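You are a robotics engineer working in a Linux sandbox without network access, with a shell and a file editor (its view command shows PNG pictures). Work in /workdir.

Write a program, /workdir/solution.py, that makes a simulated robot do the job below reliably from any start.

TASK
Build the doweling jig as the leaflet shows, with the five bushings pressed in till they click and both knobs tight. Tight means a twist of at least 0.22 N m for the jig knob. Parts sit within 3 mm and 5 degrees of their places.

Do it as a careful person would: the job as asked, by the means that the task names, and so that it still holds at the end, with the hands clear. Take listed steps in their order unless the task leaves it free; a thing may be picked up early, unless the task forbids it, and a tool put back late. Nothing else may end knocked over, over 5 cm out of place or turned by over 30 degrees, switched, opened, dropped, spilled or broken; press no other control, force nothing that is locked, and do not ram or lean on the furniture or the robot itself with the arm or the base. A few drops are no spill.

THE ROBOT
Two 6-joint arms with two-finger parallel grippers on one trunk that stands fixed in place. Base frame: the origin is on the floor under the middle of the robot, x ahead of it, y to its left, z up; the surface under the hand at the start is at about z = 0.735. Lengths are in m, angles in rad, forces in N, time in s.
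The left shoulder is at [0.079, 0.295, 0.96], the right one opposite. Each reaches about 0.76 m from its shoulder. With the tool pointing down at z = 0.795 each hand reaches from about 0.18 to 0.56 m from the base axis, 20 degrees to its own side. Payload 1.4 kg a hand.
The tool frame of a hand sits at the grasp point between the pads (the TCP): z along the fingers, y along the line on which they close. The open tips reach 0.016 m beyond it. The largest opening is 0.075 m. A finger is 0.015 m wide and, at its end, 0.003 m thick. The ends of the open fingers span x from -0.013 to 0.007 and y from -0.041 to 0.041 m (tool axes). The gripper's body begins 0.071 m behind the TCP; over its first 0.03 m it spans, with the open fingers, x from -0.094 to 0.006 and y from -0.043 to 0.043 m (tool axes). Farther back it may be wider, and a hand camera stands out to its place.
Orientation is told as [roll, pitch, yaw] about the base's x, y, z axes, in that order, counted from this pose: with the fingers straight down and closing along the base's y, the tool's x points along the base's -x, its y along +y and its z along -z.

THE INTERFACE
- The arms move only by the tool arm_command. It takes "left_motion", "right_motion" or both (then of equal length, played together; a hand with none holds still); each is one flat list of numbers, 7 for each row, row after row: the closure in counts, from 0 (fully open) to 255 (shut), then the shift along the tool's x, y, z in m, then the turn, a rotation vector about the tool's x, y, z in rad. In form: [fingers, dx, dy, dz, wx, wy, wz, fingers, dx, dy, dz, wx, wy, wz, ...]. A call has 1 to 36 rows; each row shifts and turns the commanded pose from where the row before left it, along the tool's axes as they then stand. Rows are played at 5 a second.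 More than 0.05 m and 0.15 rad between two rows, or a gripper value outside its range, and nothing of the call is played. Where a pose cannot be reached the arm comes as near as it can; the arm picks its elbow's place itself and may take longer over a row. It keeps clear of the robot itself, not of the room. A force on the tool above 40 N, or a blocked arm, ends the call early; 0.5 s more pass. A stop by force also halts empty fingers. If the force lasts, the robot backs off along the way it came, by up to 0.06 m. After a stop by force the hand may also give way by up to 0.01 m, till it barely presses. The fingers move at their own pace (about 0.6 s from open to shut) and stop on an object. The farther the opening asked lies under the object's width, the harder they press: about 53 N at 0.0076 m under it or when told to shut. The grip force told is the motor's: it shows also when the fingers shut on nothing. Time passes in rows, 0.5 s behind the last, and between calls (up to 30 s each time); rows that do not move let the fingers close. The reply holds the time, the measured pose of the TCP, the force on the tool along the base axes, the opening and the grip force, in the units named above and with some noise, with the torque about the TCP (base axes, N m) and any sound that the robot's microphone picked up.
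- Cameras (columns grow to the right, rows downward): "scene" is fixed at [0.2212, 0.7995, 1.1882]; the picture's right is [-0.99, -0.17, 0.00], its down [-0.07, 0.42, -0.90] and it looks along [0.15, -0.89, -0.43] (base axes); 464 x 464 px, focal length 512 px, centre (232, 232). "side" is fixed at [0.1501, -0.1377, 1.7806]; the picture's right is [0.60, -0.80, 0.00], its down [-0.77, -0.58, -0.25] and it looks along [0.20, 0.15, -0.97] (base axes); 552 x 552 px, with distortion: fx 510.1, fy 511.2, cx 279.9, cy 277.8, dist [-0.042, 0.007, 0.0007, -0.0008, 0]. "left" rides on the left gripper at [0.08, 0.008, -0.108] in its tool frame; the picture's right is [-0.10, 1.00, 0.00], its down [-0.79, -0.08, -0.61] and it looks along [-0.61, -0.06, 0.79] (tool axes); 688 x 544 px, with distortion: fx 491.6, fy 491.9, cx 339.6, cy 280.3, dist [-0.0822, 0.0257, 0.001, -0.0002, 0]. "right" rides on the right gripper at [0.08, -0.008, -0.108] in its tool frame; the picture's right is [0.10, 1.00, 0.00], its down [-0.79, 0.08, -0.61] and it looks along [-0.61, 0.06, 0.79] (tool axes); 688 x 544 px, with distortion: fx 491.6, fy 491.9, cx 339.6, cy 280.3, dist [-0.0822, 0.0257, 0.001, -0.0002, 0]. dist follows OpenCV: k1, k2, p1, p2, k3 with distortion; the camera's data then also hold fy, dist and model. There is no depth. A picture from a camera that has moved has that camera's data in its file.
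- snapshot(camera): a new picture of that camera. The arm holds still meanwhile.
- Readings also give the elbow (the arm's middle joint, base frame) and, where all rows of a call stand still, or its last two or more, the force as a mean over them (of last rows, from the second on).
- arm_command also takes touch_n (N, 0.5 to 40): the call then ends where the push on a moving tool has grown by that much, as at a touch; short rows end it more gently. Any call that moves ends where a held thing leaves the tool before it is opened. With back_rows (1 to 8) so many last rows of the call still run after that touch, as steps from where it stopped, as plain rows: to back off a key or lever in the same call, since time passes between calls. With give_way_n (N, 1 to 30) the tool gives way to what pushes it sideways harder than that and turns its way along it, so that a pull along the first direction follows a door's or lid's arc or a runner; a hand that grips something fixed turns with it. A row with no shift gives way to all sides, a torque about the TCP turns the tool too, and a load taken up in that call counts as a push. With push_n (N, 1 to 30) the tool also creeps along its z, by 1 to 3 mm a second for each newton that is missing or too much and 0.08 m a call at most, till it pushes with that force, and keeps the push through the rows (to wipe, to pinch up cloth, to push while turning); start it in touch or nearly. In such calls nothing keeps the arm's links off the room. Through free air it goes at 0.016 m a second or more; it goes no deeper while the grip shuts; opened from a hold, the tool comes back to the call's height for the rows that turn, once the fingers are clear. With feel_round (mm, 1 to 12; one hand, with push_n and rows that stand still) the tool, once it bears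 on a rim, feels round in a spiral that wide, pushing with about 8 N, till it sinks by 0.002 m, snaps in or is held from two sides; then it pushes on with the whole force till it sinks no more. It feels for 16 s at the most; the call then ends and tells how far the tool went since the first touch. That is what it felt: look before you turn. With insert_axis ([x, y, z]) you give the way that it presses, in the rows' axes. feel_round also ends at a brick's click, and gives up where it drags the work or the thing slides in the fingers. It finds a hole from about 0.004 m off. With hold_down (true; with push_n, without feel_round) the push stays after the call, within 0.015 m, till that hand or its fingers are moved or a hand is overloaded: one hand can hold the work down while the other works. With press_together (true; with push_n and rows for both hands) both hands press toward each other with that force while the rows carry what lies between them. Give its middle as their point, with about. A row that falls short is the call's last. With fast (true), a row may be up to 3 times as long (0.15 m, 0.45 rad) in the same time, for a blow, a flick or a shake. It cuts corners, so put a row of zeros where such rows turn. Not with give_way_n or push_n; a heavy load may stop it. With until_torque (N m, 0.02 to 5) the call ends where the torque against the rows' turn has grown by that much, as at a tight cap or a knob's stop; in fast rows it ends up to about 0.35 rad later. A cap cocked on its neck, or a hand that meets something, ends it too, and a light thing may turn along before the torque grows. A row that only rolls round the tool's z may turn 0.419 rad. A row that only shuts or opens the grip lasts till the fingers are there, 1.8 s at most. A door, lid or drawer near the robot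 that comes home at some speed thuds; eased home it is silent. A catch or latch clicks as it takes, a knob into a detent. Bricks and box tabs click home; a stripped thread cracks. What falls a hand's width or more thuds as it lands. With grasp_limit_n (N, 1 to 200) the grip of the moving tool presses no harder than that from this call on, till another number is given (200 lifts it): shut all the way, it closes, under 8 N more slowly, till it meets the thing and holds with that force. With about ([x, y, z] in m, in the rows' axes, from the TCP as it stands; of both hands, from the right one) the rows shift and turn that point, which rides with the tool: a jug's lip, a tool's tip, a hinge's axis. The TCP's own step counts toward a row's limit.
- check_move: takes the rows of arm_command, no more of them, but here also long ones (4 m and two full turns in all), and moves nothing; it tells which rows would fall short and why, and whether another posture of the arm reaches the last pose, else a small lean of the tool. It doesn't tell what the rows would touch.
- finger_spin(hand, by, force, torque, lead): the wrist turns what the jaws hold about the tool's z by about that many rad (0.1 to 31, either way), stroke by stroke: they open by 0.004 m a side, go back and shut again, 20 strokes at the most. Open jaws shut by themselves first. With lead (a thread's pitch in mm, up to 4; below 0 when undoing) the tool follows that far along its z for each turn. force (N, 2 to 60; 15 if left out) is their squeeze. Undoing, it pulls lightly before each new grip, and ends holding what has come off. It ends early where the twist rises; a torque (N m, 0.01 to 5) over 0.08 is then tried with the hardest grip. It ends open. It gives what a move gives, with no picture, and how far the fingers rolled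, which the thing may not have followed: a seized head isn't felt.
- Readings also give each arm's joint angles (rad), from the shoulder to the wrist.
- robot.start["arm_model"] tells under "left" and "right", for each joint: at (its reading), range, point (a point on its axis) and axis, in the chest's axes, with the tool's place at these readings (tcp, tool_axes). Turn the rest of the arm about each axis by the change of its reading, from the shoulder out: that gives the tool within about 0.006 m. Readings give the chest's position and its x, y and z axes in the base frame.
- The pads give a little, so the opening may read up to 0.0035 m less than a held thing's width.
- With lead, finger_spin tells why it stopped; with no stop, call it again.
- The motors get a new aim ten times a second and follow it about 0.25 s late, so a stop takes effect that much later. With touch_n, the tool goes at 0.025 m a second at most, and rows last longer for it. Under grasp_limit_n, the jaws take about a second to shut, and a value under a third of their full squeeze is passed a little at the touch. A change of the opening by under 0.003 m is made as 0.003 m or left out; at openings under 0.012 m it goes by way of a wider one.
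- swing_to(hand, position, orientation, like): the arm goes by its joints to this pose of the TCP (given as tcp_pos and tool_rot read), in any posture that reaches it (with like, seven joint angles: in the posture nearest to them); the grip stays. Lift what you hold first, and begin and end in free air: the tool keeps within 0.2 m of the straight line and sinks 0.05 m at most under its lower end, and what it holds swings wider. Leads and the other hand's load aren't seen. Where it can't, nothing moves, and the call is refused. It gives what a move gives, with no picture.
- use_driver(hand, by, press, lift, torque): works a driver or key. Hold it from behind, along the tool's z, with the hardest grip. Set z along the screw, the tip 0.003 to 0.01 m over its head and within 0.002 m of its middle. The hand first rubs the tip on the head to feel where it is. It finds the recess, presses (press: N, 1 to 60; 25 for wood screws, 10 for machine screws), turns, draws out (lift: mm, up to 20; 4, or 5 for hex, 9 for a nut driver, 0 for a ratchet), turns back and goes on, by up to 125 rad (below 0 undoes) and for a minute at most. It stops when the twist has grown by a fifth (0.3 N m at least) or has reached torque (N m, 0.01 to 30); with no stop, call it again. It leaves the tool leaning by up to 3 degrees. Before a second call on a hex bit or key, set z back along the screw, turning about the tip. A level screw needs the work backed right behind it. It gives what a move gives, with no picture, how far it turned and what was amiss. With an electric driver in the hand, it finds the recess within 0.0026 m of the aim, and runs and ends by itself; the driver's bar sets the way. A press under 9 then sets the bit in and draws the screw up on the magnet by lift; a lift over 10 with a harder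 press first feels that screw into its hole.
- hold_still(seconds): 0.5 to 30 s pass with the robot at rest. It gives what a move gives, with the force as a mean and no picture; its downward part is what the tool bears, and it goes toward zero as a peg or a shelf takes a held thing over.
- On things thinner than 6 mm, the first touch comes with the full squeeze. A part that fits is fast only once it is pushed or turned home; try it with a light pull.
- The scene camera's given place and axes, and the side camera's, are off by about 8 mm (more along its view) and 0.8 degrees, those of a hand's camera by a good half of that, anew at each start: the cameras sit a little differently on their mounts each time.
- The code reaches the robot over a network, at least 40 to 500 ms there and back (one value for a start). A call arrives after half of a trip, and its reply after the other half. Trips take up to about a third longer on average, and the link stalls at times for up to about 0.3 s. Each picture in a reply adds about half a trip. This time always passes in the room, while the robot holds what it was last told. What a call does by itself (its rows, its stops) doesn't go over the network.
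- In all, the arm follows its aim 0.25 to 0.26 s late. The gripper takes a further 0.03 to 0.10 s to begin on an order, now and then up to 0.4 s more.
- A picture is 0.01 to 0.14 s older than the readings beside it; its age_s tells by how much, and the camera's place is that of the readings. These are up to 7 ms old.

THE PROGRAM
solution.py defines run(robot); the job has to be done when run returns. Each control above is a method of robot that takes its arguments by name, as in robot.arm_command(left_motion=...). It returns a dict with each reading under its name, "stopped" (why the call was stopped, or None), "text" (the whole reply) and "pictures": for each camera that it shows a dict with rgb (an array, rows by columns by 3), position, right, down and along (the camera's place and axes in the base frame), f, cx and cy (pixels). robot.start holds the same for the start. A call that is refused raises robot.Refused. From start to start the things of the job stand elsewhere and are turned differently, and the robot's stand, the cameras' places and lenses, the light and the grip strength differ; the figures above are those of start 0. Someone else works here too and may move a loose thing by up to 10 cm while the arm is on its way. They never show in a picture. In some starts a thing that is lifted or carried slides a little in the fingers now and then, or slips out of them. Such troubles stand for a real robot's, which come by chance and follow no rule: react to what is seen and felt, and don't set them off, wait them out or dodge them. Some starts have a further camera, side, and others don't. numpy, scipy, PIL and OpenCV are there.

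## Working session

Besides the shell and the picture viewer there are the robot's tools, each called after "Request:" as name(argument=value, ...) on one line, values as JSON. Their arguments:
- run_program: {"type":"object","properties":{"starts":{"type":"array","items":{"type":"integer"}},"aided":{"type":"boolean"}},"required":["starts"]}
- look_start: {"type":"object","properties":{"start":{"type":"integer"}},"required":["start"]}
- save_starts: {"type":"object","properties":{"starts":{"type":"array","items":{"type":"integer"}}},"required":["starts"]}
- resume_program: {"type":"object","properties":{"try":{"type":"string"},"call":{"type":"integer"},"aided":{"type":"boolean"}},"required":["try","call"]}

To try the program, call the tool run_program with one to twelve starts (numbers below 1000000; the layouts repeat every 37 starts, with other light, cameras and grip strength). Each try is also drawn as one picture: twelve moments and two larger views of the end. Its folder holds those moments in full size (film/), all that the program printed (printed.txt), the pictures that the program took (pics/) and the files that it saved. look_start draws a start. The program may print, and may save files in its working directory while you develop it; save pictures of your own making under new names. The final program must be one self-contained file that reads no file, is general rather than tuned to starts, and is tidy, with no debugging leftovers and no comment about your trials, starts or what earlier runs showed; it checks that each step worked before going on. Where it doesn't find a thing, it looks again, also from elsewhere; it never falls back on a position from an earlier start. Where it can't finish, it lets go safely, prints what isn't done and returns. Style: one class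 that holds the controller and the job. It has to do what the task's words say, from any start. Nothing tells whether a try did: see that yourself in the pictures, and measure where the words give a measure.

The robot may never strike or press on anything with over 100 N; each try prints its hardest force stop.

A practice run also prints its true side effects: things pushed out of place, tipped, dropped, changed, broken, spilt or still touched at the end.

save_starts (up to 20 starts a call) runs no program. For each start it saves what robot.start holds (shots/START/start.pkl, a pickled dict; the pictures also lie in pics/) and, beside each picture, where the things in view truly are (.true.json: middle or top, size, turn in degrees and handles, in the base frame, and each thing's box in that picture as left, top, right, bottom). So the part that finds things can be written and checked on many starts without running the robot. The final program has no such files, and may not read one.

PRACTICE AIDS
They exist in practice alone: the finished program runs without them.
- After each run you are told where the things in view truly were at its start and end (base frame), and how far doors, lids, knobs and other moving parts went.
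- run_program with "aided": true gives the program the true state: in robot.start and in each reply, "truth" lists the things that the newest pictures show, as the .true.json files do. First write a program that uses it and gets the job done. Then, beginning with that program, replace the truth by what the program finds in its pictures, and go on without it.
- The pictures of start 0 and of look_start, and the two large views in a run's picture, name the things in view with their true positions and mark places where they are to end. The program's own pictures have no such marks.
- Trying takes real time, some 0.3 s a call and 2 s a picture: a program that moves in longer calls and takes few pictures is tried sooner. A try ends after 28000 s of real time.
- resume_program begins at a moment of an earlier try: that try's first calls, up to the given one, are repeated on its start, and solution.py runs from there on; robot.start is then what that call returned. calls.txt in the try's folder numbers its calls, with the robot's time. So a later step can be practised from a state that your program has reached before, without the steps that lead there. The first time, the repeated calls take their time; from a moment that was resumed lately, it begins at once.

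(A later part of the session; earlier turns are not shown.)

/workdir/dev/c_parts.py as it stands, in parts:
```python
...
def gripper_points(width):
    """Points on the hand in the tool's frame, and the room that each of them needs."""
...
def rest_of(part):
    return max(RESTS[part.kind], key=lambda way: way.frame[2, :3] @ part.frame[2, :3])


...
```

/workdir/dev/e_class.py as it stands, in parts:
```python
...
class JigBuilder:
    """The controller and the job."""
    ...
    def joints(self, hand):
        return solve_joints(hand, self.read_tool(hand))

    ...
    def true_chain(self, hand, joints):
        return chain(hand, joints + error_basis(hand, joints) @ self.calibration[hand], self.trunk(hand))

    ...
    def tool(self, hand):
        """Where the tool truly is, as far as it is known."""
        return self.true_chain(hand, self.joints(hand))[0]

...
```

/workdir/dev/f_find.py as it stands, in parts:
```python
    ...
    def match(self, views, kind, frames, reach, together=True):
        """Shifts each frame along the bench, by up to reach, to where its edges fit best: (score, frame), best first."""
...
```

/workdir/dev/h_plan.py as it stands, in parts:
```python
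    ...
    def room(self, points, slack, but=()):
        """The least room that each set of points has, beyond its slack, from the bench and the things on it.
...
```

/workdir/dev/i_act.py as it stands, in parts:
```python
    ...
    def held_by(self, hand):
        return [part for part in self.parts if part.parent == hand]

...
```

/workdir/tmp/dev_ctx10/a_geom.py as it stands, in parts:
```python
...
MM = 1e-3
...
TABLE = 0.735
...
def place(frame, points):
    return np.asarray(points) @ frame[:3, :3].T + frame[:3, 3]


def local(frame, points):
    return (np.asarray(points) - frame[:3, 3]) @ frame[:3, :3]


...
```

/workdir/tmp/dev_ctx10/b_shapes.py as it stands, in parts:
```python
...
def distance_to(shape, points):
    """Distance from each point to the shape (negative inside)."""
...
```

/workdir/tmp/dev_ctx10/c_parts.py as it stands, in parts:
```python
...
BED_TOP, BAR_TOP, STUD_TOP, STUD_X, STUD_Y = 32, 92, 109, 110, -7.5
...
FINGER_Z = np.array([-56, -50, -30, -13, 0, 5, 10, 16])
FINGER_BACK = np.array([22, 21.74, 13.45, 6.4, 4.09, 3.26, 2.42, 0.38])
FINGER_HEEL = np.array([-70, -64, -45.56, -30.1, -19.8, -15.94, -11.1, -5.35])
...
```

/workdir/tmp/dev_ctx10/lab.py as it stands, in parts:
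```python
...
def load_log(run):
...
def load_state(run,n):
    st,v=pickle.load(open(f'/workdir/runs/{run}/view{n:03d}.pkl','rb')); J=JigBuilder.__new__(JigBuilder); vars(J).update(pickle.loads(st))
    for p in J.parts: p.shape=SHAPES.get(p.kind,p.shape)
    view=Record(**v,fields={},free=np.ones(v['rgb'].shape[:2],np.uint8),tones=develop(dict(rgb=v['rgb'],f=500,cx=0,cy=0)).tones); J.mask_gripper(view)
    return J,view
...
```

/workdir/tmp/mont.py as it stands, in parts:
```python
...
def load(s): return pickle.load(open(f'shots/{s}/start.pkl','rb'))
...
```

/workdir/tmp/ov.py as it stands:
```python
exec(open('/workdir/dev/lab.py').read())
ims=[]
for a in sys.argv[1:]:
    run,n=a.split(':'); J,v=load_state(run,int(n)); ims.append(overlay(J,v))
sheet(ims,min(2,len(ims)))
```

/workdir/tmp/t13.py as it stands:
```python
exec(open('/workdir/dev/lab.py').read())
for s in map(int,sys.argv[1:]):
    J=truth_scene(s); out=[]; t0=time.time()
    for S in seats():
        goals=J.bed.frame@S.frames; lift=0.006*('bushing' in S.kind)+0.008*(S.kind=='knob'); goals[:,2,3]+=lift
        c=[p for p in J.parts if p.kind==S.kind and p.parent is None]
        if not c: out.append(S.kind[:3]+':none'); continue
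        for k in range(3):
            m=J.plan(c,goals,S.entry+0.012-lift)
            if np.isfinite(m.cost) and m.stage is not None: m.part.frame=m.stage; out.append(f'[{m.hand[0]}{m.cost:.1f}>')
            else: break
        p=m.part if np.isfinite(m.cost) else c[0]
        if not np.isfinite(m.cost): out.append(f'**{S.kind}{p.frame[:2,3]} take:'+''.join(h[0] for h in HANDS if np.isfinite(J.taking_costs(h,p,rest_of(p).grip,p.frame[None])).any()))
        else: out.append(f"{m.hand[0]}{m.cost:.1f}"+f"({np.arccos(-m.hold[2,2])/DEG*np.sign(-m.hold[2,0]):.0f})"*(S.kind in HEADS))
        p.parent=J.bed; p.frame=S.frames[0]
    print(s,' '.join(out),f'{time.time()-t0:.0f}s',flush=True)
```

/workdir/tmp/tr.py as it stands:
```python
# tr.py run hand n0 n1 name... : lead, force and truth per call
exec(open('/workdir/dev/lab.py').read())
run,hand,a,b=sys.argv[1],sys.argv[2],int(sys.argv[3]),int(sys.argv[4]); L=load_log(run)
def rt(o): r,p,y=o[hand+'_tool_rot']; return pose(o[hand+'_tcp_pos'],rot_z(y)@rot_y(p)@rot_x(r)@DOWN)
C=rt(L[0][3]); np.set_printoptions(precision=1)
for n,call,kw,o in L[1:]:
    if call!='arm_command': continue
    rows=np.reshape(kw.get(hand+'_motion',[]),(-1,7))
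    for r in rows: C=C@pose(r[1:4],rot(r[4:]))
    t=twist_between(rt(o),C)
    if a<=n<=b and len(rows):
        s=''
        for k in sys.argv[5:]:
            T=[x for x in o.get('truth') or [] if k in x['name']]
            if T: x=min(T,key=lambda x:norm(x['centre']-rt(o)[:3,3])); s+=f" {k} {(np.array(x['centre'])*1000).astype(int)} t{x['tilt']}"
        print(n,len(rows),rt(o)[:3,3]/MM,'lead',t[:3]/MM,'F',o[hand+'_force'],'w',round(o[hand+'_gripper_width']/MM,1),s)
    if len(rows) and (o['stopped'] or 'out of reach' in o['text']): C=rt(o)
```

```bash
cd /workdir; export OMP_NUM_THREADS=1; grep -n "plan medium" runs/022_start48/notes.txt | cut -c1-200; ls runs/022_start48/view4[0-3]*; cat > tmp/q4.py <<'E'
exec(open('/workdir/dev/lab.py').read())
J,v=load_state(sys.argv[1],int(sys.argv[2])); h=v.hand
L={n:o for n,name,kw,o in load_log(sys.argv[1]) if 'left_tcp_pos' in o}
for n in map(int,sys.argv[3:]):
    J.reading=L[n]; T=J.tool(h); pts,sl=gripper_points(J.reading[h+'_gripper_width']); q=place(T,pts)
    r=J.room(q[:,None],0*sl[:,None],J.held_by(h))
    print(n,'tool',T[:3,3],T[:3,2],T[:3,0],'joints',J.joints(h),'elbow',L[n][h+'_elbow'],'force',L[n][h+'_force'],L[n][h+'_torque'])
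    for i in np.argsort(r)[:4]: print('   ',r[i]/MM,pts[i]/MM,q[i])
    print(J.true_chain(h,J.joints(h))[1])
E
python3 tmp/q4.py 022_start48 409 411 418; python3 tmp/ov.py 022_start48:409 022_start48:421
```

```text
167:[255 466s] plan medium bushing left cost 2.0 stage False lean 39>40 roll 0 aslant 0 2s
176:[270 492s] plan medium bushing left cost 2.0 stage False lean 29>50 roll 0 aslant 0 2s
246:[344 626s] plan medium bushing right cost 3.1 stage False lean 35>45 roll 0 aslant 0 1s
324:[447 817s] plan medium bushing left cost 3.3 stage [0.36 0.07] lean 1>80 roll 0 aslant 0 10s
331:[466 858s] plan medium bushing right cost 1.8 stage False lean 34>45 roll 0 aslant 0 1s
runs/022_start48/view407.pkl
runs/022_start48/view409.pkl
runs/022_start48/view421.pkl
runs/022_start48/view424.pkl
411 tool [ 0.42 -0.23  0.86] [-0.16  0.68 -0.71] [-0.17  0.69  0.7 ] joints [-0.18  0.81 -0.03 -0.4   0.68 -1.02] elbow [0.267, -0.3371, 1.1429] force [-1.4, -1.1, 1.6] [-0.2, 0.01, 0.0]
    12.358549834852061 [-48.33 -12.19 -33.  ] [ 0.42 -0.29  0.85]
    13.57010293485833 [-59.39 -13.18 -45.  ] [ 0.42 -0.3   0.85]
    16.851399896982688 [-5.35  9.33 16.  ] [ 0.42 -0.22  0.84]
    16.87170768949048 [-5.35 -9.33 16.  ] [ 0.41 -0.22  0.84]
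[[ 0.06 -0.3   0.96]
 [ 0.08 -0.3   0.96]
 [ 0.26 -0.34  1.14]
 [ 0.48 -0.38  1.02]
 [ 0.45 -0.37  0.95]
 [ 0.45 -0.37  0.95]]
418 tool [ 0.42 -0.23  0.86] [-0.18  0.69 -0.7 ] [-0.15  0.69  0.71] joints [-0.18  0.82 -0.04 -0.38  0.69 -1.03] elbow [0.2691, -0.3371, 1.141] force [-2.3, 0.8, 4.4] [-0.32, 0.08, -0.08]
    12.166892908075033 [-59.39 -13.18 -45.  ] [ 0.42 -0.3   0.85]
    12.750689659757862 [-48.33 -12.19 -33.  ] [ 0.42 -0.29  0.85]
    16.870364451330865 [-5.35  9.33 16.  ] [ 0.42 -0.22  0.84]
    16.95885959737395 [-10.14   9.67  11.  ] [ 0.42 -0.23  0.84]
[[ 0.06 -0.3   0.96]
 [ 0.08 -0.3   0.96]
 [ 0.27 -0.34  1.14]
 [ 0.48 -0.38  1.01]
 [ 0.45 -0.37  0.94]
 [ 0.45 -0.37  0.94]]
```

View /workdir/tmp/m.png

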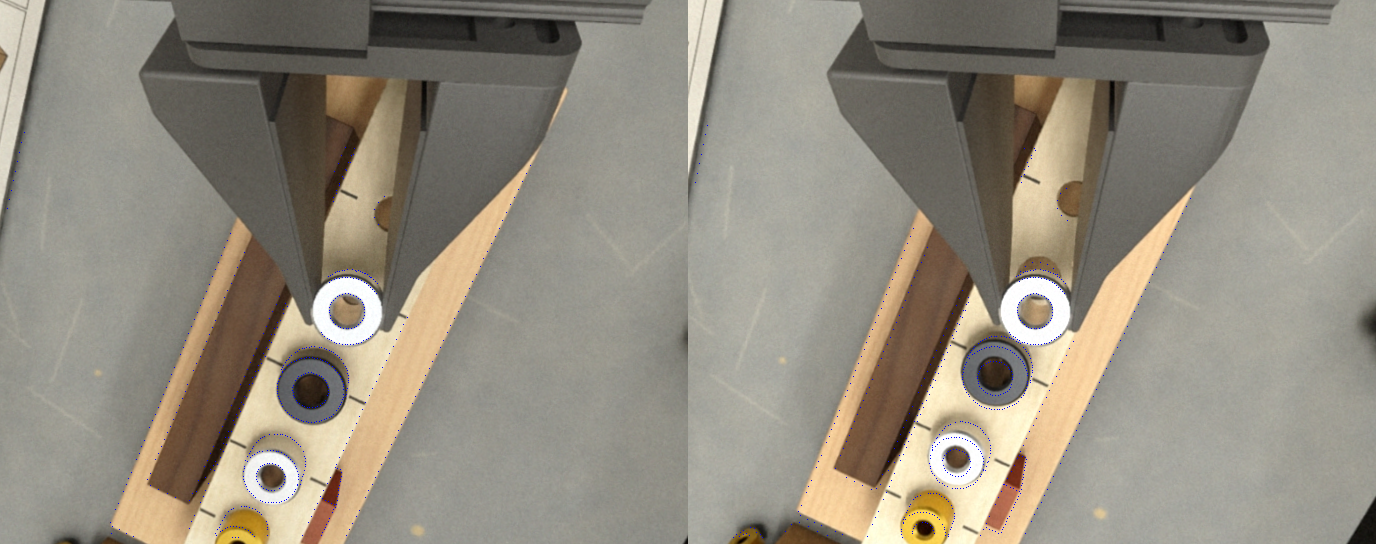

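```bash
cd /workdir; export OMP_NUM_THREADS=1; cat > tmp/q5.py <<'E'
exec(open('/workdir/dev/lab.py').read())
run='022_start48'
L={n:o for n,name,kw,o in load_log(run) if 'left_tcp_pos' in o}
import re
for v0,ns in ((376,range(378,386)),(392,range(396,404)),(409,range(411,419)),(424,range(427,435))):
    J,v=load_state(run,v0); h=v.hand
    for n in ns:
        if n not in L: continue
        J.reading=L[n]; T=J.tool(h)
        stud=place(J.bed.frame,np.array([STUD_X,STUD_Y,STUD_TOP])*MM)
        print(n,local(T,stud)/MM,'w',L[n][h+'_gripper_width'],L[n][h+'_force'],L[n][h+'_torque'])
E
python3 tmp/q5.py; python3 tmp/q4.py 022_start48 513 519 520 521; python3 tmp/tr.py 022_start48 right 514 523 "small drill bushing" | cut -c1-200;  python3 tmp/q4.py 022_start64 325 331 332 333;  python3 tmp/tr.py 022_start64 left 326 335 "medium drill bushing" | cut -c1-200
```

```text
378 [-55.99 -26.19 -34.18] w 0.0185 [1.0, -1.2, 1.9] [-0.18, 0.01, 0.09]
379 [-55.92 -26.4  -34.61] w 0.0185 [0.6, -2.1, 3.2] [-0.29, 0.01, 0.04]
380 [-55.64 -26.33 -34.48] w 0.0185 [1.8, -1.3, 4.2] [-0.38, 0.06, 0.09]
381 [-56.12 -25.48 -35.38] w 0.0185 [-1.6, -1.8, 4.0] [-0.3, 0.0, -0.05]
382 [-55.67 -24.83 -34.23] w 0.0185 [-1.4, 1.1, 4.5] [-0.3, 0.02, -0.03]
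383 [-57.03 -24.62 -35.3 ] w 0.0185 [2.7, -0.8, 4.6] [-0.42, 0.02, 0.18]
384 [-58.   -22.65 -36.27] w 0.0185 [-0.7, -0.8, 5.3] [-0.31, 0.01, -0.02]
385 [-56.89 -22.44 -35.61] w 0.0185 [-0.3, 0.4, 5.9] [-0.42, 0.04, -0.04]
396 [-55.72 -26.17 -34.56] w 0.0185 [0.6, 1.3, 4.0] [-0.32, 0.09, 0.06]
397 [-55.96 -26.16 -34.8 ] w 0.0185 [-0.2, 0.9, 5.1] [-0.34, 0.05, 0.05]
398 [-55.6  -26.19 -34.72] w 0.0185 [1.7, 0.6, 6.3] [-0.55, 0.07, 0.1]
399 [-55.92 -26.7  -35.46] w 0.0185 [-0.1, 0.0, 6.4] [-0.41, 0.06, 0.0]
400 [-54.29 -25.67 -34.25] w 0.0185 [0.1, 2.7, 7.0] [-0.5, 0.06, 0.0]
401 [-54.11 -27.8  -34.08] w 0.0185 [3.8, -1.5, 8.1] [-0.64, 0.04, 0.19]
402 [-54.87 -27.57 -35.19] w 0.0185 [0.0, -0.5, 7.3] [-0.49, 0.04, 0.05]
403 [-53.11 -26.88 -33.31] w 0.0185 [-0.4, 1.7, 7.6] [-0.45, 0.06, 0.07]
411 [-56.05 -26.2  -34.22] w 0.0185 [-1.4, -1.1, 1.6] [-0.2, 0.01, 0.0]
412 [-56.14 -26.31 -34.4 ] w 0.0185 [-0.7, -2.2, 3.4] [-0.3, 0.04, 0.05]
413 [-55.88 -26.23 -34.6 ] w 0.0185 [-0.5, -1.6, 4.2] [-0.43, 0.01, 0.08]
414 [-56.69 -26.16 -35.6 ] w 0.0185 [-3.0, -1.8, 4.7] [-0.36, 0.02, -0.09]
415 [-56.96 -25.66 -34.85] w 0.0185 [-1.2, 1.2, 4.3] [-0.28, 0.08, -0.02]
416 [-57.46 -25.75 -35.57] w 0.0185 [3.0, -0.8, 4.5] [-0.38, 0.1, 0.14]
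417 [-58.18 -26.   -36.33] w 0.0185 [-2.0, -1.3, 4.8] [-0.33, -0.02, -0.04]
418 [-57.31 -25.75 -35.62] w 0.0185 [-2.3, 0.8, 4.4] [-0.32, 0.08, -0.08]
427 [-55.17 -26.5  -34.01] w 0.0185 [2.1, -0.8, 3.0] [-0.27, 0.06, 0.11]
428 [-55.21 -26.51 -34.32] w 0.0185 [2.6, -0.8, 4.3] [-0.41, 0.03, 0.12]
429 [-55.24 -26.88 -34.59] w 0.0185 [0.8, -0.9, 5.1] [-0.46, 0.04, 0.17]
430 [-55.69 -26.42 -35.17] w 0.0185 [-1.8, 0.0, 4.8] [-0.31, 0.05, 0.0]
431 [-54.25 -25.55 -33.76] w 0.0185 [-0.4, 1.1, 5.0] [-0.26, 0.03, -0.02]
432 [-55.12 -25.06 -34.89] w 0.0185 [3.9, -0.6, 6.4] [-0.56, 0.06, 0.18]
433 [-55.98 -24.87 -35.1 ] w 0.0185 [0.9, -1.0, 4.1] [-0.33, 0.04, 0.03]
434 [-54.3  -23.61 -33.94] w 0.0185 [-0.9, 0.7, 4.7] [-0.26, 0.03, -0.03]
519 tool [ 0.53 -0.01  0.76] [-0.04  0.56 -0.82] [-0.65  0.61  0.45] joints [ 0.32  1.38 -0.88 -0.67  0.57 -1.22] elbow [0.3243, -0.211, 1.0121] force [1.9, 0.1, 0.9] [-0.06, 0.03, 0.01]
    0.3472882700489999 [ -1.27 -12.63  16.  ] [ 0.52 -0.01  0.74]
    0.536695577232087 [  2.92 -12.7   16.  ] [ 0.52 -0.01  0.74]
    0.8844373582417921 [ -5.35 -12.48  16.  ] [ 0.52 -0.01  0.74]
    1.6055257093108153 [ -4.48 -13.65  11.  ] [ 0.52 -0.02  0.74]
[[ 0.06 -0.3   0.96]
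 [ 0.08 -0.29  0.96]
 [ 0.32 -0.21  1.01]
 [ 0.56 -0.14  0.95]
 [ 0.57 -0.13  0.88]
 [ 0.57 -0.13  0.88]]
520 tool [ 0.53 -0.01  0.76] [-0.04  0.56 -0.82] [-0.65  0.61  0.45] joints [ 0.33  1.37 -0.88 -0.67  0.57 -1.22] elbow [0.3243, -0.211, 1.0121] force [2.6, 0.2, 0.8] [-0.01, 0.02, -0.02]
    0.2854685633488611 [ -1.27 -12.63  16.  ] [ 0.52 -0.01  0.74]
    0.5366825385313307 [  2.92 -12.7   16.  ] [ 0.52 -0.01  0.74]
    0.7709929008576574 [ -5.35 -12.48  16.  ] [ 0.52 -0.01  0.74]
    1.326620383448484 [ -4.48 -13.65  11.  ] [ 0.52 -0.02  0.74]
[[ 0.06 -0.3   0.96]
 [ 0.08 -0.29  0.96]
 [ 0.32 -0.21  1.01]
 [ 0.56 -0.14  0.95]
 [ 0.57 -0.13  0.88]
 [ 0.57 -0.13  0.88]]
521 tool [ 0.53 -0.01  0.76] [-0.04  0.56 -0.82] [-0.65  0.61  0.45] joints [ 0.32  1.37 -0.88 -0.67  0.57 -1.22] elbow [0.3243, -0.211, 1.0121] force [-0.1, -0.2, 2.4] [-0.02, 0.02, 0.05]
    0.7973418729858434 [ -1.27 -12.63  16.  ] [ 0.52 -0.01  0.74]
    0.9121055283314358 [  2.92 -12.7   16.  ] [ 0.52 -0.01  0.74]
    1.367507234772988 [ -5.35 -12.48  16.  ] [ 0.52 -0.01  0.74]
    1.862416023946915 [ -4.48 -13.65  11.  ] [ 0.52 -0.02  0.74]
[[ 0.06 -0.3   0.96]
 [ 0.08 -0.29  0.96]
 [ 0.32 -0.21  1.01]
 [ 0.56 -0.14  0.95]
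 [ 0.57 -0.13  0.88]
 [ 0.57 -0.13  0.88]]
514 2 [533.3  -7.2 780.6] lead [ 5.5 -3.6 -2. ] F [3.7, 0.9, -0.9] w 24.8  small drill bushing [529   0 743] t79
515 2 [533.5 -10.  778.7] lead [ 5.7 -3.3 -1.3] F [-2.6, 0.4, 0.6] w 24.8  small drill bushing [529   0 743] t79
516 3 [535.1  -9.8 765.4] lead [ 4.4 -3.3 -4.2] F [0.3, -0.6, -0.4] w 24.8  small drill bushing [528   1 743] t79
517 2 [533.  -10.5 760.1] lead [ 5.1 -2.5 -1.8] F [2.0, 0.5, 0.7] w 24.8  small drill bushing [528   1 743] t79
518 3 [534.8  -9.3 757.3] lead [ 4.  -3.  -4.6] F [0.5, 0.5, 1.1] w 24.8  small drill bushing [528   1 743] t79
519 3 [534.6  -8.6 757.3] lead [ 3.1 -4.1 -7.4] F [1.9, 0.1, 0.9] w 24.8  small drill bushing [528   1 743] t79
520 3 [534.3  -8.2 757.4] lead [  2.5  -5.6 -10.3] F [2.6, 0.2, 0.8] w 24.8  small drill bushing [528   1 743] t79
521 3 [534.3  -8.7 756.9] lead [  1.9  -6.7 -12.7] F [-0.1, -0.2, 2.4] w 24.8  small drill bushing [528   1 743] t79
522 2 [533.   -7.7 757.4] lead [ 1.3 -1.  -0.5] F [-1.4, -1.0, 2.3] w 24.8  small drill bushing [528   1 743] t79
523 2 [532.4  -7.5 757.8] lead [ 0.6 -0.2 -0.4] F [2.2, -0.8, 1.2] w 24.8  small drill bushing [528   1 743] t79
331 tool [ 0.66 -0.03  0.76] [ 0.44 -0.65 -0.62] [ 0.04  0.71 -0.71] joints [-0.46  1.4  -0.91 -1.34 -0.38 -0.79] elbow [0.3109, 0.1761, 1.0049] force [-2.2, 0.9, 0.7] [0.04, 0.0, 0.01]
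    3.6505398373685853 [  7. -14.  11.] [ 0.65 -0.04  0.74]
    3.9673158358522533 [  7.   -28.69 -33.  ] [ 0.62 -0.01  0.76]
    3.978021008005327 [  7. -14.  16.] [ 0.65 -0.04  0.74]
    4.196028596350931 [  7.   -14.38  16.  ] [ 0.65 -0.04  0.74]
[[0.06 0.3  0.96]
 [0.08 0.29 0.96]
 [0.31 0.18 1.  ]
 [0.53 0.07 0.94]
 [0.58 0.05 0.89]
 [0.58 0.05 0.89]]
332 tool [ 0.66 -0.03  0.76] [ 0.45 -0.65 -0.62] [ 0.04  0.7  -0.71] joints [-0.46  1.39 -0.89 -1.36 -0.38 -0.79] elbow [0.3109, 0.176, 1.007] force [1.7, -0.8, 1.0] [0.08, 0.05, -0.01]
    3.180304359561034 [  7.   -13.95  11.  ] [ 0.65 -0.04  0.74]
    3.4933818867878657 [  7.   -13.95  16.  ] [ 0.65 -0.04  0.74]
    3.6523578220719566 [  7.   -28.64 -33.  ] [ 0.62 -0.01  0.76]
    3.832267463598691 [  2.92 -14.25  16.  ] [ 0.65 -0.04  0.74]
[[0.06 0.3  0.96]
 [0.08 0.29 0.96]
 [0.31 0.18 1.01]
 [0.53 0.07 0.94]
 [0.58 0.05 0.89]
 [0.58 0.05 0.89]]
333 tool [ 0.66 -0.03  0.76] [ 0.45 -0.65 -0.61] [ 0.05  0.7  -0.71] joints [-0.46  1.38 -0.87 -1.37 -0.38 -0.79] elbow [0.3099, 0.176, 1.009] force [-0.7, 0.6, 1.8] [-0.03, 0.03, -0.04]
    3.5052232610929677 [  7.   -28.64 -33.  ] [ 0.62 -0.01  0.76]
    3.918558369200402 [ 7.   13.95 16.  ] [ 0.68 -0.03  0.75]
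    3.9853795409431036 [  7.   -13.95  11.  ] [ 0.65 -0.04  0.74]
    4.053513358782064 [ 7.   13.95 11.  ] [ 0.67 -0.03  0.75]
[[0.06 0.3  0.96]
 [0.08 0.29 0.96]
 [0.31 0.18 1.01]
 [0.53 0.07 0.94]
 [0.58 0.05 0.89]
 [0.58 0.05 0.89]]
326 2 [656.4 -33.1 784.3] lead [ 0.   1.3 -3.9] F [4.2, -1.2, -0.4] w 28.0  medium drill bushing [667 -33 744] t79
327 3 [656.4 -30.2 767.4] lead [ 1.1  0.3 -3.7] F [-0.8, 1.4, 0.8] w 28.0  medium drill bushing [667 -33 744] t79
328 2 [657.6 -31.3 766.3] lead [ 0.9  0.5 -2.4] F [4.0, -2.3, -0.7] w 28.0  medium drill bushing [667 -33 744] t79
329 4 [657.4 -31.6 762.4] lead [ 0.9  0.8 -5.2] F [-5.1, 2.2, 2.0] w 28.0  medium drill bushing [667 -33 744] t79
330 2 [658.9 -32.1 762.1] lead [-0.6  1.7 -7.7] F [-0.7, -0.4, 0.7] w 28.0  medium drill bushing [667 -33 744] t79
331 3 [659.6 -31.8 761.5] lead [-2.8  2.3 -9.6] F [-2.2, 0.9, 0.7] w 28.0  medium drill bushing [667 -33 744] t79
332 2 [660.2 -32.4 761.4] lead [ -5.5   3.5 -11.4] F [1.7, -0.8, 1.0] w 27.9  medium drill bushing [667 -33 744] t79
333 3 [659.3 -32.7 761.6] lead [ -7.4   4.9 -13.4] F [-0.7, 0.6, 1.8] w 27.9  medium drill bushing [667 -33 744] t79
334 2 [659.1 -33.5 762.5] lead [ 0.2  0.8 -0.9] F [-5.1, 2.8, 0.7] w 28.0  medium drill bushing [667 -33 744] t79
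335 2 [659.7 -32.6 762.5] lead [-0.6 -0.9  0. ] F [-1.7, 0.4, 1.0] w 28.0  medium drill bushing [667 -33 744] t79
```

```bash
cd /workdir; export OMP_NUM_THREADS=1; cat dev/e_class.py
```

```text
def new_part(kind, frame=None, parent=None):
    """A thing on the bench. Its frame counts from its parent: the base frame (None), a hand or the bed."""
    return Record(identity=object(), kind=kind, shape=SHAPES.get(kind), frame=frame, parent=parent, slot=None)


def on_bench(shift, turn):
    """The spread of a pose that is free only along the bench."""
    return np.array([shift, shift, 0.4 * MM, 0.1 * DEG, 0.1 * DEG, turn])


class Mishap(Exception):
    """A step that did not work."""


class Lost(Mishap):
    """A part is no longer where it was believed to be."""

    def __init__(self, part, message):
        super().__init__(message)
        self.part = part


class JigBuilder:
    """The controller and the job."""

    def __init__(self, robot):
        self.robot, self.reading = robot, robot.start
        self.random = np.random.default_rng(0)
        self.parts, self.closure = [], dict.fromkeys(HANDS, 0)
        self.command = {hand: self.read_tool(hand) for hand in HANDS}
        self.calibration = {hand: CALIBRATION_MEAN.copy() for hand in HANDS}
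        self.slots = dict(zip(HANDS, np.arange(2 * TRUNK.stop).reshape(2, -1)))
        self.doubt = np.diag(np.tile(CALIBRATION_SPREAD**2, 2)) + np.tile(np.diag(SHARED_SPREAD**2), (2, 2))
        self.play_taken_at = {hand: self.joints(hand) for hand in HANDS}
        self.bed, self.tied = self.add(new_part("bed", pose((0, 0, TABLE))), on_bench(0.1, 0.5)), set()
        self.seats, self.shunned, self.heard = seats(), [], ""
        self.surveys, self.span, self.bench_area, self.carried = 0, (-0.3, 0.1), None, None
        self.mount = {}
        for hand in HANDS:
            picture = robot.start["pictures"][hand]
            axes = Rotation.from_matrix(np.c_[picture["right"], picture["down"], picture["along"]]).as_matrix()
            self.mount[hand] = inverse(self.read_tool(hand)) @ pose(picture["position"], axes)

    # ------------------------------------------------------------ what is believed

    def read_tool(self, hand):
        roll, pitch, yaw = self.reading[hand + "_tool_rot"]
        return pose(self.reading[hand + "_tcp_pos"], rot_z(yaw) @ rot_y(pitch) @ rot_x(roll) @ DOWN)

    def joints(self, hand):
        return solve_joints(hand, self.read_tool(hand))

    def trunk(self, hand):
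        return twisted(CHEST, self.calibration[hand][TRUNK]) @ inverse(CHEST)

    def true_chain(self, hand, joints):
        return chain(hand, joints + error_basis(hand, joints) @ self.calibration[hand], self.trunk(hand))

    def joints_for(self, hand, tool):
        """The joint readings at which the tool truly has this pose."""
        joints = solve_joints(hand, inverse(self.trunk(hand)) @ tool)
        return joints - error_basis(hand, joints) @ self.calibration[hand]

    def tool(self, hand):
        """Where the tool truly is, as far as it is known."""
        return self.true_chain(hand, self.joints(hand))[0]

    def camera_on(self, hand):
        return twisted(self.mount[hand], self.calibration[hand][MOUNT])

    def camera(self, view):
        return self.true_chain(view.hand, view.joints)[0] @ self.camera_on(view.hand)

    def origin(self, part, view=None):
        """The frame that the part's own counts from."""
        if part.parent is None:
            return np.eye(4)
        if part.parent is self.bed:
            return self.bed.frame
        return self.true_chain(view.hand, view.joints)[0] if view and view.hand == part.parent else self.tool(part.parent)

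    def where(self, part, view=None):
        return self.origin(part, view) @ part.frame

    def add(self, part, spread):
        part.slot = len(self.doubt) + np.arange(6)
        self.doubt = np.pad(self.doubt, (0, 6))
        self.parts.append(part)
        self.forget(part, spread)
        return part

    def loose(self, kind):
        """The known parts of this kind that have no seat yet."""
        return [part for part in self.parts if part.kind == kind and all(seat.part is not part for seat in self.seats)]

    def lacking(self, kind):
        """How many parts of this kind are still to be found."""
        return max(sum(seat.kind == kind for seat in self.seats), 1) - sum(part.kind == kind for part in self.parts)

    def forget(self, part, spread):
        """Starts the part's pose anew, with this spread of its shifts and turns."""
        self.doubt[part.slot] = self.doubt[:, part.slot] = 0
        self.loosen(part, spread)

    def loosen(self, part, spread):
        self.doubt[part.slot, part.slot] += np.square(spread)

    def renew_play(self, hand, joints):
        """The farther the joints have gone, the less their last play says about the present one."""
        kept = 0.8 * np.exp(-abs(joints - self.play_taken_at[hand]).max() / 0.15)
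        slot = self.slots[hand][PLAY]
        self.play_taken_at[hand] = joints
        self.calibration[hand][PLAY] *= kept
        self.doubt[slot] *= kept
        self.doubt[:, slot] *= kept
        self.doubt[slot, slot] += (1 - kept**2) * JOINT_PLAY**2

    def influence(self, view, part):
        """How the part moves (v, w) before the camera with each unknown."""
        hand, slot = view.hand, self.slots[view.hand]
        tool, points, directions = self.true_chain(hand, view.joints)
        out = np.zeros((6, len(self.doubt)))
        if part.parent != hand:
            out[:, slot] = -np.c_[np.cross(points, directions), directions].T @ error_basis(hand, view.joints)
            out[:, slot[TRUNK]] = -screws(CHEST[:3, 3], np.eye(3))
        out[:, slot[MOUNT]] = -screws(place(tool, self.camera_on(hand)[:3, 3]), tool[:3, :3])
        if part.slot is not None:
            out[:, part.slot] = screws(self.where(part, view)[:3, 3], self.origin(part, view)[:3, :3])
        if part.parent is self.bed:
            out[:, self.bed.slot] = screws(self.bed.frame[:3, 3], np.eye(3))
        return out

    def belief(self):
        return dict(self.calibration), [part.frame for part in self.parts]

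    def believe(self, belief, change):
        for hand in HANDS:
            self.calibration[hand] = belief[0][hand] + change[self.slots[hand]]
        for part, frame in zip(self.parts, belief[1]):
            part.frame = twisted(frame, change[part.slot])

    def memory(self):
        return deepcopy((self.belief(), self.doubt, self.play_taken_at))

    def recall(self, memory):
        belief, self.doubt, self.play_taken_at = deepcopy(memory)
        self.believe(belief, np.zeros(len(self.doubt)))

    # ------------------------------------------------------------ seeing

    def make_view(self, hand, picture):
        view = develop(picture)
        view.hand, view.joints, view.width = hand, self.joints(hand), self.reading[hand + "_gripper_width"]
        return view

    def mask_gripper(self, view, fingers=True):
        camera = self.camera_on(view.hand)
        view.free[:], view.fields = 0, {}
        view.free[6:-6, 6:-6] = 1
        body = np.array([[x, y, z] for x, z in ((8, -52), (8, -95), (-70, -66)) for y in (-90, 90)]) * MM
        for corners in [body] + [finger_corners(view.width, side) for side in (-1, 1) if fingers]:
            paint_out(view.free, project(view, camera, corners), 9)

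    def visible_edges(self, view, part):
        """The part's edge points and tangents that nothing known hides, in its own frame, and their share of all."""
        if part.kind == "fingers":
            return *finger_edges(view.width), 1.0
        camera, frame = self.camera(view), self.where(part, view)
        eye = camera[:3, 3]
        step = max(norm(eye - frame[:3, 3]), 0.15) / (70 if RADIUS[part.kind] > 0.05 else 180)
        points, tangents = edges_from(part.shape, local(frame, eye), step)
        spots = place(frame, points)
        shown = in_view(view, project(view, camera, spots))
        shown[shown] = ~self.hidden(spots[shown], eye, view, part)
        return points[shown], tangents[shown], shown.mean()

    def hidden(self, spots, eye, view, but=None):
        """Which of the spots lie behind the robot's plinth or a known thing."""
        behind = crossed(PLINTH, spots, eye, 3 * MM)
        if len(spots):
            middle = spots.mean(0)
            sight, size = eye - middle, np.linalg.norm(spots - middle, axis=1).max()
            for other in self.parts:
                there = self.where(other, view)
                away = there[:3, 3] - middle
                away -= sight * np.clip(away @ sight / (sight @ sight), 0, 1)
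                if other is not but and away @ away < (size + RADIUS[other.kind])**2:
                    behind |= crossed(other.shape, local(there, spots), local(there, eye))
        return behind

    def sight(self, view, part, needed=0.4):
        """Fits the part to the picture's edges and, if enough of them are there, takes in what that tells
        of the part and of the arm. Returns the share of its edges that were found."""
        before, change = self.belief(), np.zeros(len(self.doubt))
        *edges, _ = self.visible_edges(view, part)
        if len(edges[0]) < 15:
            return 0.0
        camera, influence = self.camera(view), self.influence(view, part)
        spots, pixels, normals = trace(view, camera, self.where(part, view), *edges)
        motion = pixel_motion(view, camera, spots)
        whiten = np.linalg.cholesky(np.einsum("nik,nil->kl", motion, motion) / len(spots) + 1e-6 * np.eye(6)).T
        sizes, shapes = np.linalg.eigh(whiten @ influence @ self.doubt @ influence.T @ whiten.T)
        if sizes[-1] > 1:
            shapes, sizes = shapes[:, sizes > 0.1], np.sqrt(sizes[sizes > 0.1])
            amounts = best_shift(view, pixels, normals, motion @ np.linalg.solve(whiten, shapes * sizes), self.random)
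            change = self.doubt @ influence.T @ whiten.T @ shapes @ (amounts / sizes)
        for reach in 4, 3, 3, 2, 2:
            self.believe(before, change)
            if reach != 2:
                *edges, _ = self.visible_edges(view, part)
            if len(edges[0]) < 15:
                share = 0.0
                break
            camera, influence = self.camera(view), self.influence(view, part)
            spots, pixels, normals = trace(view, camera, self.where(part, view), *edges)
            offset, weight = find_edges(view, pixels, normals, reach)
            swell = np.tanh(((pixels - pixels.mean(0)) * normals).sum(1) / 3)
            left = offset - swell * np.clip((weight * swell) @ offset / (weight @ swell**2 + 1), -SWELL, SWELL)
            share = float((weight * np.exp(-0.5 * (left / 1.2)**2)).mean())
            weight = weight / (1 + (3 * left / reach)**2) * 4 * min(1, 40 / len(offset))
            slope = np.einsum("ni,nik->nk", normals, pixel_motion(view, camera, spots))
            weighed = slope.T * weight - np.outer(slope.T @ (weight * swell), weight * swell) / (weight @ swell**2 + (0.4 * SWELL)**-2)
            firmness, lever = weighed @ slope, self.doubt @ influence.T
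            gain = lever @ np.linalg.inv(np.eye(6) + firmness @ influence @ lever)
            change = gain @ (weighed @ offset + firmness @ influence @ change)
        self.believe(before, change * (share >= needed))
        if share >= needed:
            self.doubt -= gain @ firmness @ lever.T
            self.doubt = (self.doubt + self.doubt.T) / 2
        return share

    def nudge(self, view, part, frame):
        """Takes in that the view shows the part roughly at this frame."""
        now, lever = self.where(part, view), self.doubt @ self.influence(view, part).T
        basis = screws(now[:3, 3], np.eye(3))
        rough = basis @ np.diag(np.repeat([6 * MM, 3 * DEG], 3)**2) @ basis.T
        gain = lever @ np.linalg.inv(self.influence(view, part) @ lever + rough)
        self.believe(self.belief(), gain @ basis @ twist_between(now, frame))
        self.doubt = self.doubt - gain @ lever.T

    def fit_camera(self, views):
        """Finds how a hand's camera sits by the open fingers, which alone stay sharp in the mean of its views."""
        hand, before, fits = views[0].hand, self.memory(), []
        mean = Record(**{**vars(views[0]), "tones": np.mean([view.tones for view in views], 0), "free": views[0].free.copy()})
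        for nearer in np.arange(-24, 25, 8) * MM:
            self.recall(before)
            self.calibration[hand][MOUNT][:3] = nearer * self.mount[hand][:3, 2]
            self.mask_gripper(mean, fingers=False)
            fits.append((self.sight(mean, new_part("fingers", np.eye(4), hand)) - abs(nearer), self.memory()))
        self.recall(max(fits, key=lambda fit: fit[0])[1])
        for view in views:
            self.mask_gripper(view)

    def marked(self, view, part, frame):
        """How strongly the view shows a block's marks where this frame has them; not a number if it cannot show them."""
        marks, camera = np.multiply(MARKS[part.kind], MM), self.camera(view)
        lines = place(frame, marks[:, None] + np.linspace((-7 * MM, 0, 0), (7 * MM, 0, 0), 29))
        pixels, sights = project(view, camera, lines), local(frame, camera[:3, 3]) - marks
        shown = in_view(view, pixels.reshape(-1, 2)) & ~self.hidden(lines.reshape(-1, 3), camera[:3, 3], view, part)
        shown = shown.reshape(len(marks), -1).all(1) & (np.where(marks[:, 2], 1, -1) * sights[:, 2] > 2 * (sights**2).sum(1))
        light = np.log(sample(view.tones, pixels)[shown, :, 0] + 10)
        return np.median(np.minimum(light[:, :4].mean(1), light[:, -4:].mean(1)) - light.min(1)) if shown.any() else np.nan

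    def turn_over(self, view, part):
        """Takes a block to be the other way up if its marks say so. Returns whether they did."""
        if part.kind not in MARKS:
            return False
        over = part.frame @ pose(part.shape[0].high[2] * UP, rot_x(np.pi))
        if self.marked(view, part, part.frame) < PLAIN or self.marked(view, part, over) > MARKED:
            part.frame = over
        return part.frame is over

    def fit_lengthwise(self, view, part):
        """Shifts a long part along itself to where its ends and holes fit best. Returns whether they are borne out."""
        points, tangents, _ = self.visible_edges(view, part)
        across = abs(tangents[:, 0]) < 0.7
        if across.sum() < 5 or part.parent is None and part.frame[2, 0] > 0.9:
            return True
        frame, camera, shifts = self.where(part, view), self.camera(view), np.arange(-14, 14.1, 0.5) * MM
        spots, _, normals = trace(view, camera, frame, points[across], tangents[across])
        scores = field_score(view, 1.5, project(view, camera, spots + shifts[:, None, None] * frame[:3, 0]), normals)
        best = np.argmax(scores * (1 - abs(shifts) / 0.035))
        part.frame = part.frame @ pose((shifts[best] * (scores[best] > 0.3), 0, 0))
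        return scores[best] > 0.3
```

```bash
cd /workdir; export OMP_NUM_THREADS=1; cat > tmp/q6.py <<'E'
exec(open('/workdir/dev/lab.py').read())
for n in (513,527):
    J,v=load_state('022_start48',n)
    for p in J.parts:
        if p.kind=='small bushing' and p.parent is None: print(n,p.frame[:3,3]/MM,p.frame[2,:3],rest_of(p).frame[2]); 
    for h,t in J.shunned[-1:]:
        pts,sl=gripper_points(0.025); print(h,t[:3,3]/MM,t[:3,2],(place(t,pts)[:,2].min()-TABLE)/MM)
L={n:o for n,name,kw,o in load_log('022_start48') if 'left_tcp_pos' in o}
J.reading=L[521]; print(J.tool('right'),J.tool('right')[:3,3]/MM)
E
python3 tmp/q6.py
```

```text
513 [525.63  -3.29 743.35] [-0.98 -0.    0.19] [-0.98  0.    0.19  0.74]
right [528.91 -14.2  756.19] [-0.03  0.56 -0.83] 1.3111823205641526
527 [526.97  -3.32 743.25] [-0.98 -0.    0.19] [-0.98  0.    0.19  0.74]
right [529.89 -11.2  755.08] [ 0.    0.29 -0.96] 1.3690401084941461
[[-0.65  0.76 -0.04  0.53]
 [ 0.61  0.56  0.56 -0.01]
 [ 0.45  0.34 -0.82  0.76]
 [ 0.    0.    0.    1.  ]] [530.93 -13.21 758.08]
```

```bash
cd /workdir; export OMP_NUM_THREADS=1; cat > tmp/hull.py <<'E'
exec(open('/workdir/dev/lab.py').read())
import re
def dense(width,hull):
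    z=np.arange(16,-57,-2.)
    if hull: back=np.interp(z,[-56,-50,10,16],[22,21.74,2.42,.38]); heel=-5.35-1.02*(16-z); sh=[(0,0),(0,1),(.25,1),(.5,1),(.75,1),(1,1),(1,0)]
    else: back,heel=np.interp(z,FINGER_Z,FINGER_BACK),np.interp(z,FINGER_Z,FINGER_HEEL); sh=((0, 0), (0, 1), (0.33, 0.8), (0.67, 0.6), (1, 0.2))
    f=np.vstack([np.c_[7+s*(heel-7),width/2/MM+o*back,z] for s,o in sh]); return np.vstack([f,f*(1,-1,1)])*MM
for d in sorted(glob.glob('runs/02[12]_*')):
    run=os.path.basename(d); L={n:o for n,name,kw,o in load_log(run) if 'left_tcp_pos' in o}
    lines=open(d+'/notes.txt').read().split('\n'); last=None
    for i,l in enumerate(lines):
        m=re.match(r'\[(\d+) ',l)
        if not m: continue
        n=int(m[1])
        if 'refind' in l: last=n
        if 'picked' in l and last and n>last+2:
            vs=sorted(int(f[-7:-4]) for f in glob.glob(d+'/view*.pkl')); 
            if last not in vs: continue
            st,v=pickle.load(open(f'{d}/view{last:03d}.pkl','rb')); J=JigBuilder.__new__(JigBuilder); vars(J).update(pickle.loads(st)); h=v['hand']
            nxt=[k for k in vs if k>last]
            if nxt: J.calibration=pickle.loads(pickle.load(open(f'{d}/view{nxt[0]:03d}.pkl','rb'))[0])['calibration']
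            bad='MISHAP' in lines[i+1]
            ks=[k for k in range(last+1,n+1) if k in L and L[k][h+'_grasp_force']<5]; 
            k=min(ks,key=lambda k:L[k][h+'_tcp_pos'][2]); J.reading=L[k]; T=J.tool(h); w=L[k][h+'_gripper_width']
            tgt=min([p for p in J.parts if p.parent is None],key=lambda p:distance_to(p.shape,local(p.frame,T[None,:3,3]))[0])
            out=[]
            for hull in (0,1):
                P=dense(w,hull); q=place(T,P); r=J.room(q[:,None],np.zeros((len(q),1)),[tgt]); r[P[:,2]>0.009]=1; out.append((r.min()/MM,P[r.argmin()]/MM,q[r.argmin(),2]))
            if out[1][0]<1.5 or bad: print(run,n,tgt.kind,'calls',n-last,f'old {out[0][0]:.1f} hull {out[1][0]:.1f}',out[1][1],f'z{out[1][2]:.3f}',lines[i+1][10:70] if bad else '')
E
python3 tmp/hull.py
```

```text
Traceback (most recent call last):
  File "/workdir/tmp/hull.py", line 21, in <module>
    if nxt: J.calibration=pickle.loads(pickle.load(open(f'{d}/view{nxt[0]:03d}.pkl','rb'))[0])['calibration']
                                                   ~~~~^^^^^^^^^^^^^^^^^^^^^^^^^^^^^^^^^^
FileNotFoundError: [Errno 2] No such file or directory: 'runs/021_start19/view028.pkl'
```

```bash
cd /workdir; export OMP_NUM_THREADS=1; sed -i "s/vs=sorted(int(f\[-7:-4\]) for f in glob.glob(d+'\/view\*.pkl'));/vs=sorted(int(os.path.basename(f)[4:-4]) for f in glob.glob(d+'\/view*.pkl'));/" tmp/hull.py; python3 tmp/hull.py
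```

```text
021_start19 61 fence calls 6 old 10.6 hull 10.6 [ 7.   17.26  8.  ] z0.746 MISHAP the hand did not get to the fence
021_start23 60 fence calls 5 old 11.0 hull 11.0 [ 7.   17.16  8.  ] z0.746 MISHAP the hand did not get to the fence
021_start4 530 washer calls 12 old 1.9 hull -0.4 [-29.83 -16.9   -8.  ] z0.760 
022_start34 58 fence calls 4 old 38.4 hull 38.3 [ 7.   17.16  8.  ] z0.773 MISHAP something is in the way of the right hand
022_start34 429 small bushing calls 8 old 8.8 hull 1.2 [-29.83  20.82  -8.  ] z0.761 
022_start34 726 knob calls 10 old 13.0 hull 13.0 [  7.   -26.16   8.  ] z0.748 ] MISHAP the knob slipped out
022_start38 304 large bushing calls 37 old 19.9 hull 19.9 [-13.51 -18.56   8.  ] z0.755  MISHAP something is in the way of the left hand
022_start38 319 medium bushing calls 10 old 3.5 hull 3.4 [  7.   -17.31   8.  ] z0.738  MISHAP the hand did not get to the medium bushing
022_start40 29 stop calls 4 old 33.1 hull 33.0 [  7.   -18.01   8.  ] z0.768 ISHAP something is in the way of the right hand
022_start40 37 stop calls 3 old 33.9 hull 32.7 [-13.51  18.01   8.  ] z0.768 MISHAP something is in the way of the right hand
022_start40 84 fence calls 5 old 8.5 hull 8.5 [  7.    35.54 -50.  ] z0.774 MISHAP something is in the way of the right hand
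022_start40 97 fence calls 7 old 14.6 hull 14.5 [ 7.   17.11  8.  ] z0.750 MISHAP something is in the way of the right hand
022_start40 107 fence calls 5 old 12.3 hull 12.2 [ 7.   16.96  8.  ] z0.747  MISHAP something is in the way of the right hand
022_start48 265 medium bushing calls 6 old 6.1 hull 5.8 [-13.51 -16.86   8.  ] z0.741  MISHAP the fingers did not get the medium bushing squarely
022_start48 522 small bushing calls 9 old 4.8 hull 2.9 [  7.   -20.62  -8.  ] z0.761  MISHAP something is in the way of the right hand
022_start48 536 small bushing calls 9 old 1.5 hull -0.3 [  7.   -20.17  -6.  ] z0.760 
022_start48 608 washer calls 5 old 6.7 hull 0.4 [-48.19 -30.96 -26.  ] z0.779 
022_start64 334 medium bushing calls 9 old 2.8 hull 1.5 [  7.   -29.89 -32.  ] z0.762  MISHAP something is in the way of the left hand
```

```bash
cd /workdir; export OMP_NUM_THREADS=1; cp -r dev tmp/dev_ctx11; python3 tmp/t13.py $(seq 0 2 36) > tmp/a.txt & python3 tmp/t13.py $(seq 1 2 36) > tmp/b.txt; wait; cat tmp/a.txt tmp/b.txt | sort -n > tmp/t13_before.txt; cat tmp/t13_before.txt | cut -c1-230
```

```text
Still running in the background as job /tmp/bash_jobs.1000/087f1fc2b3ca (pid 12591).
```

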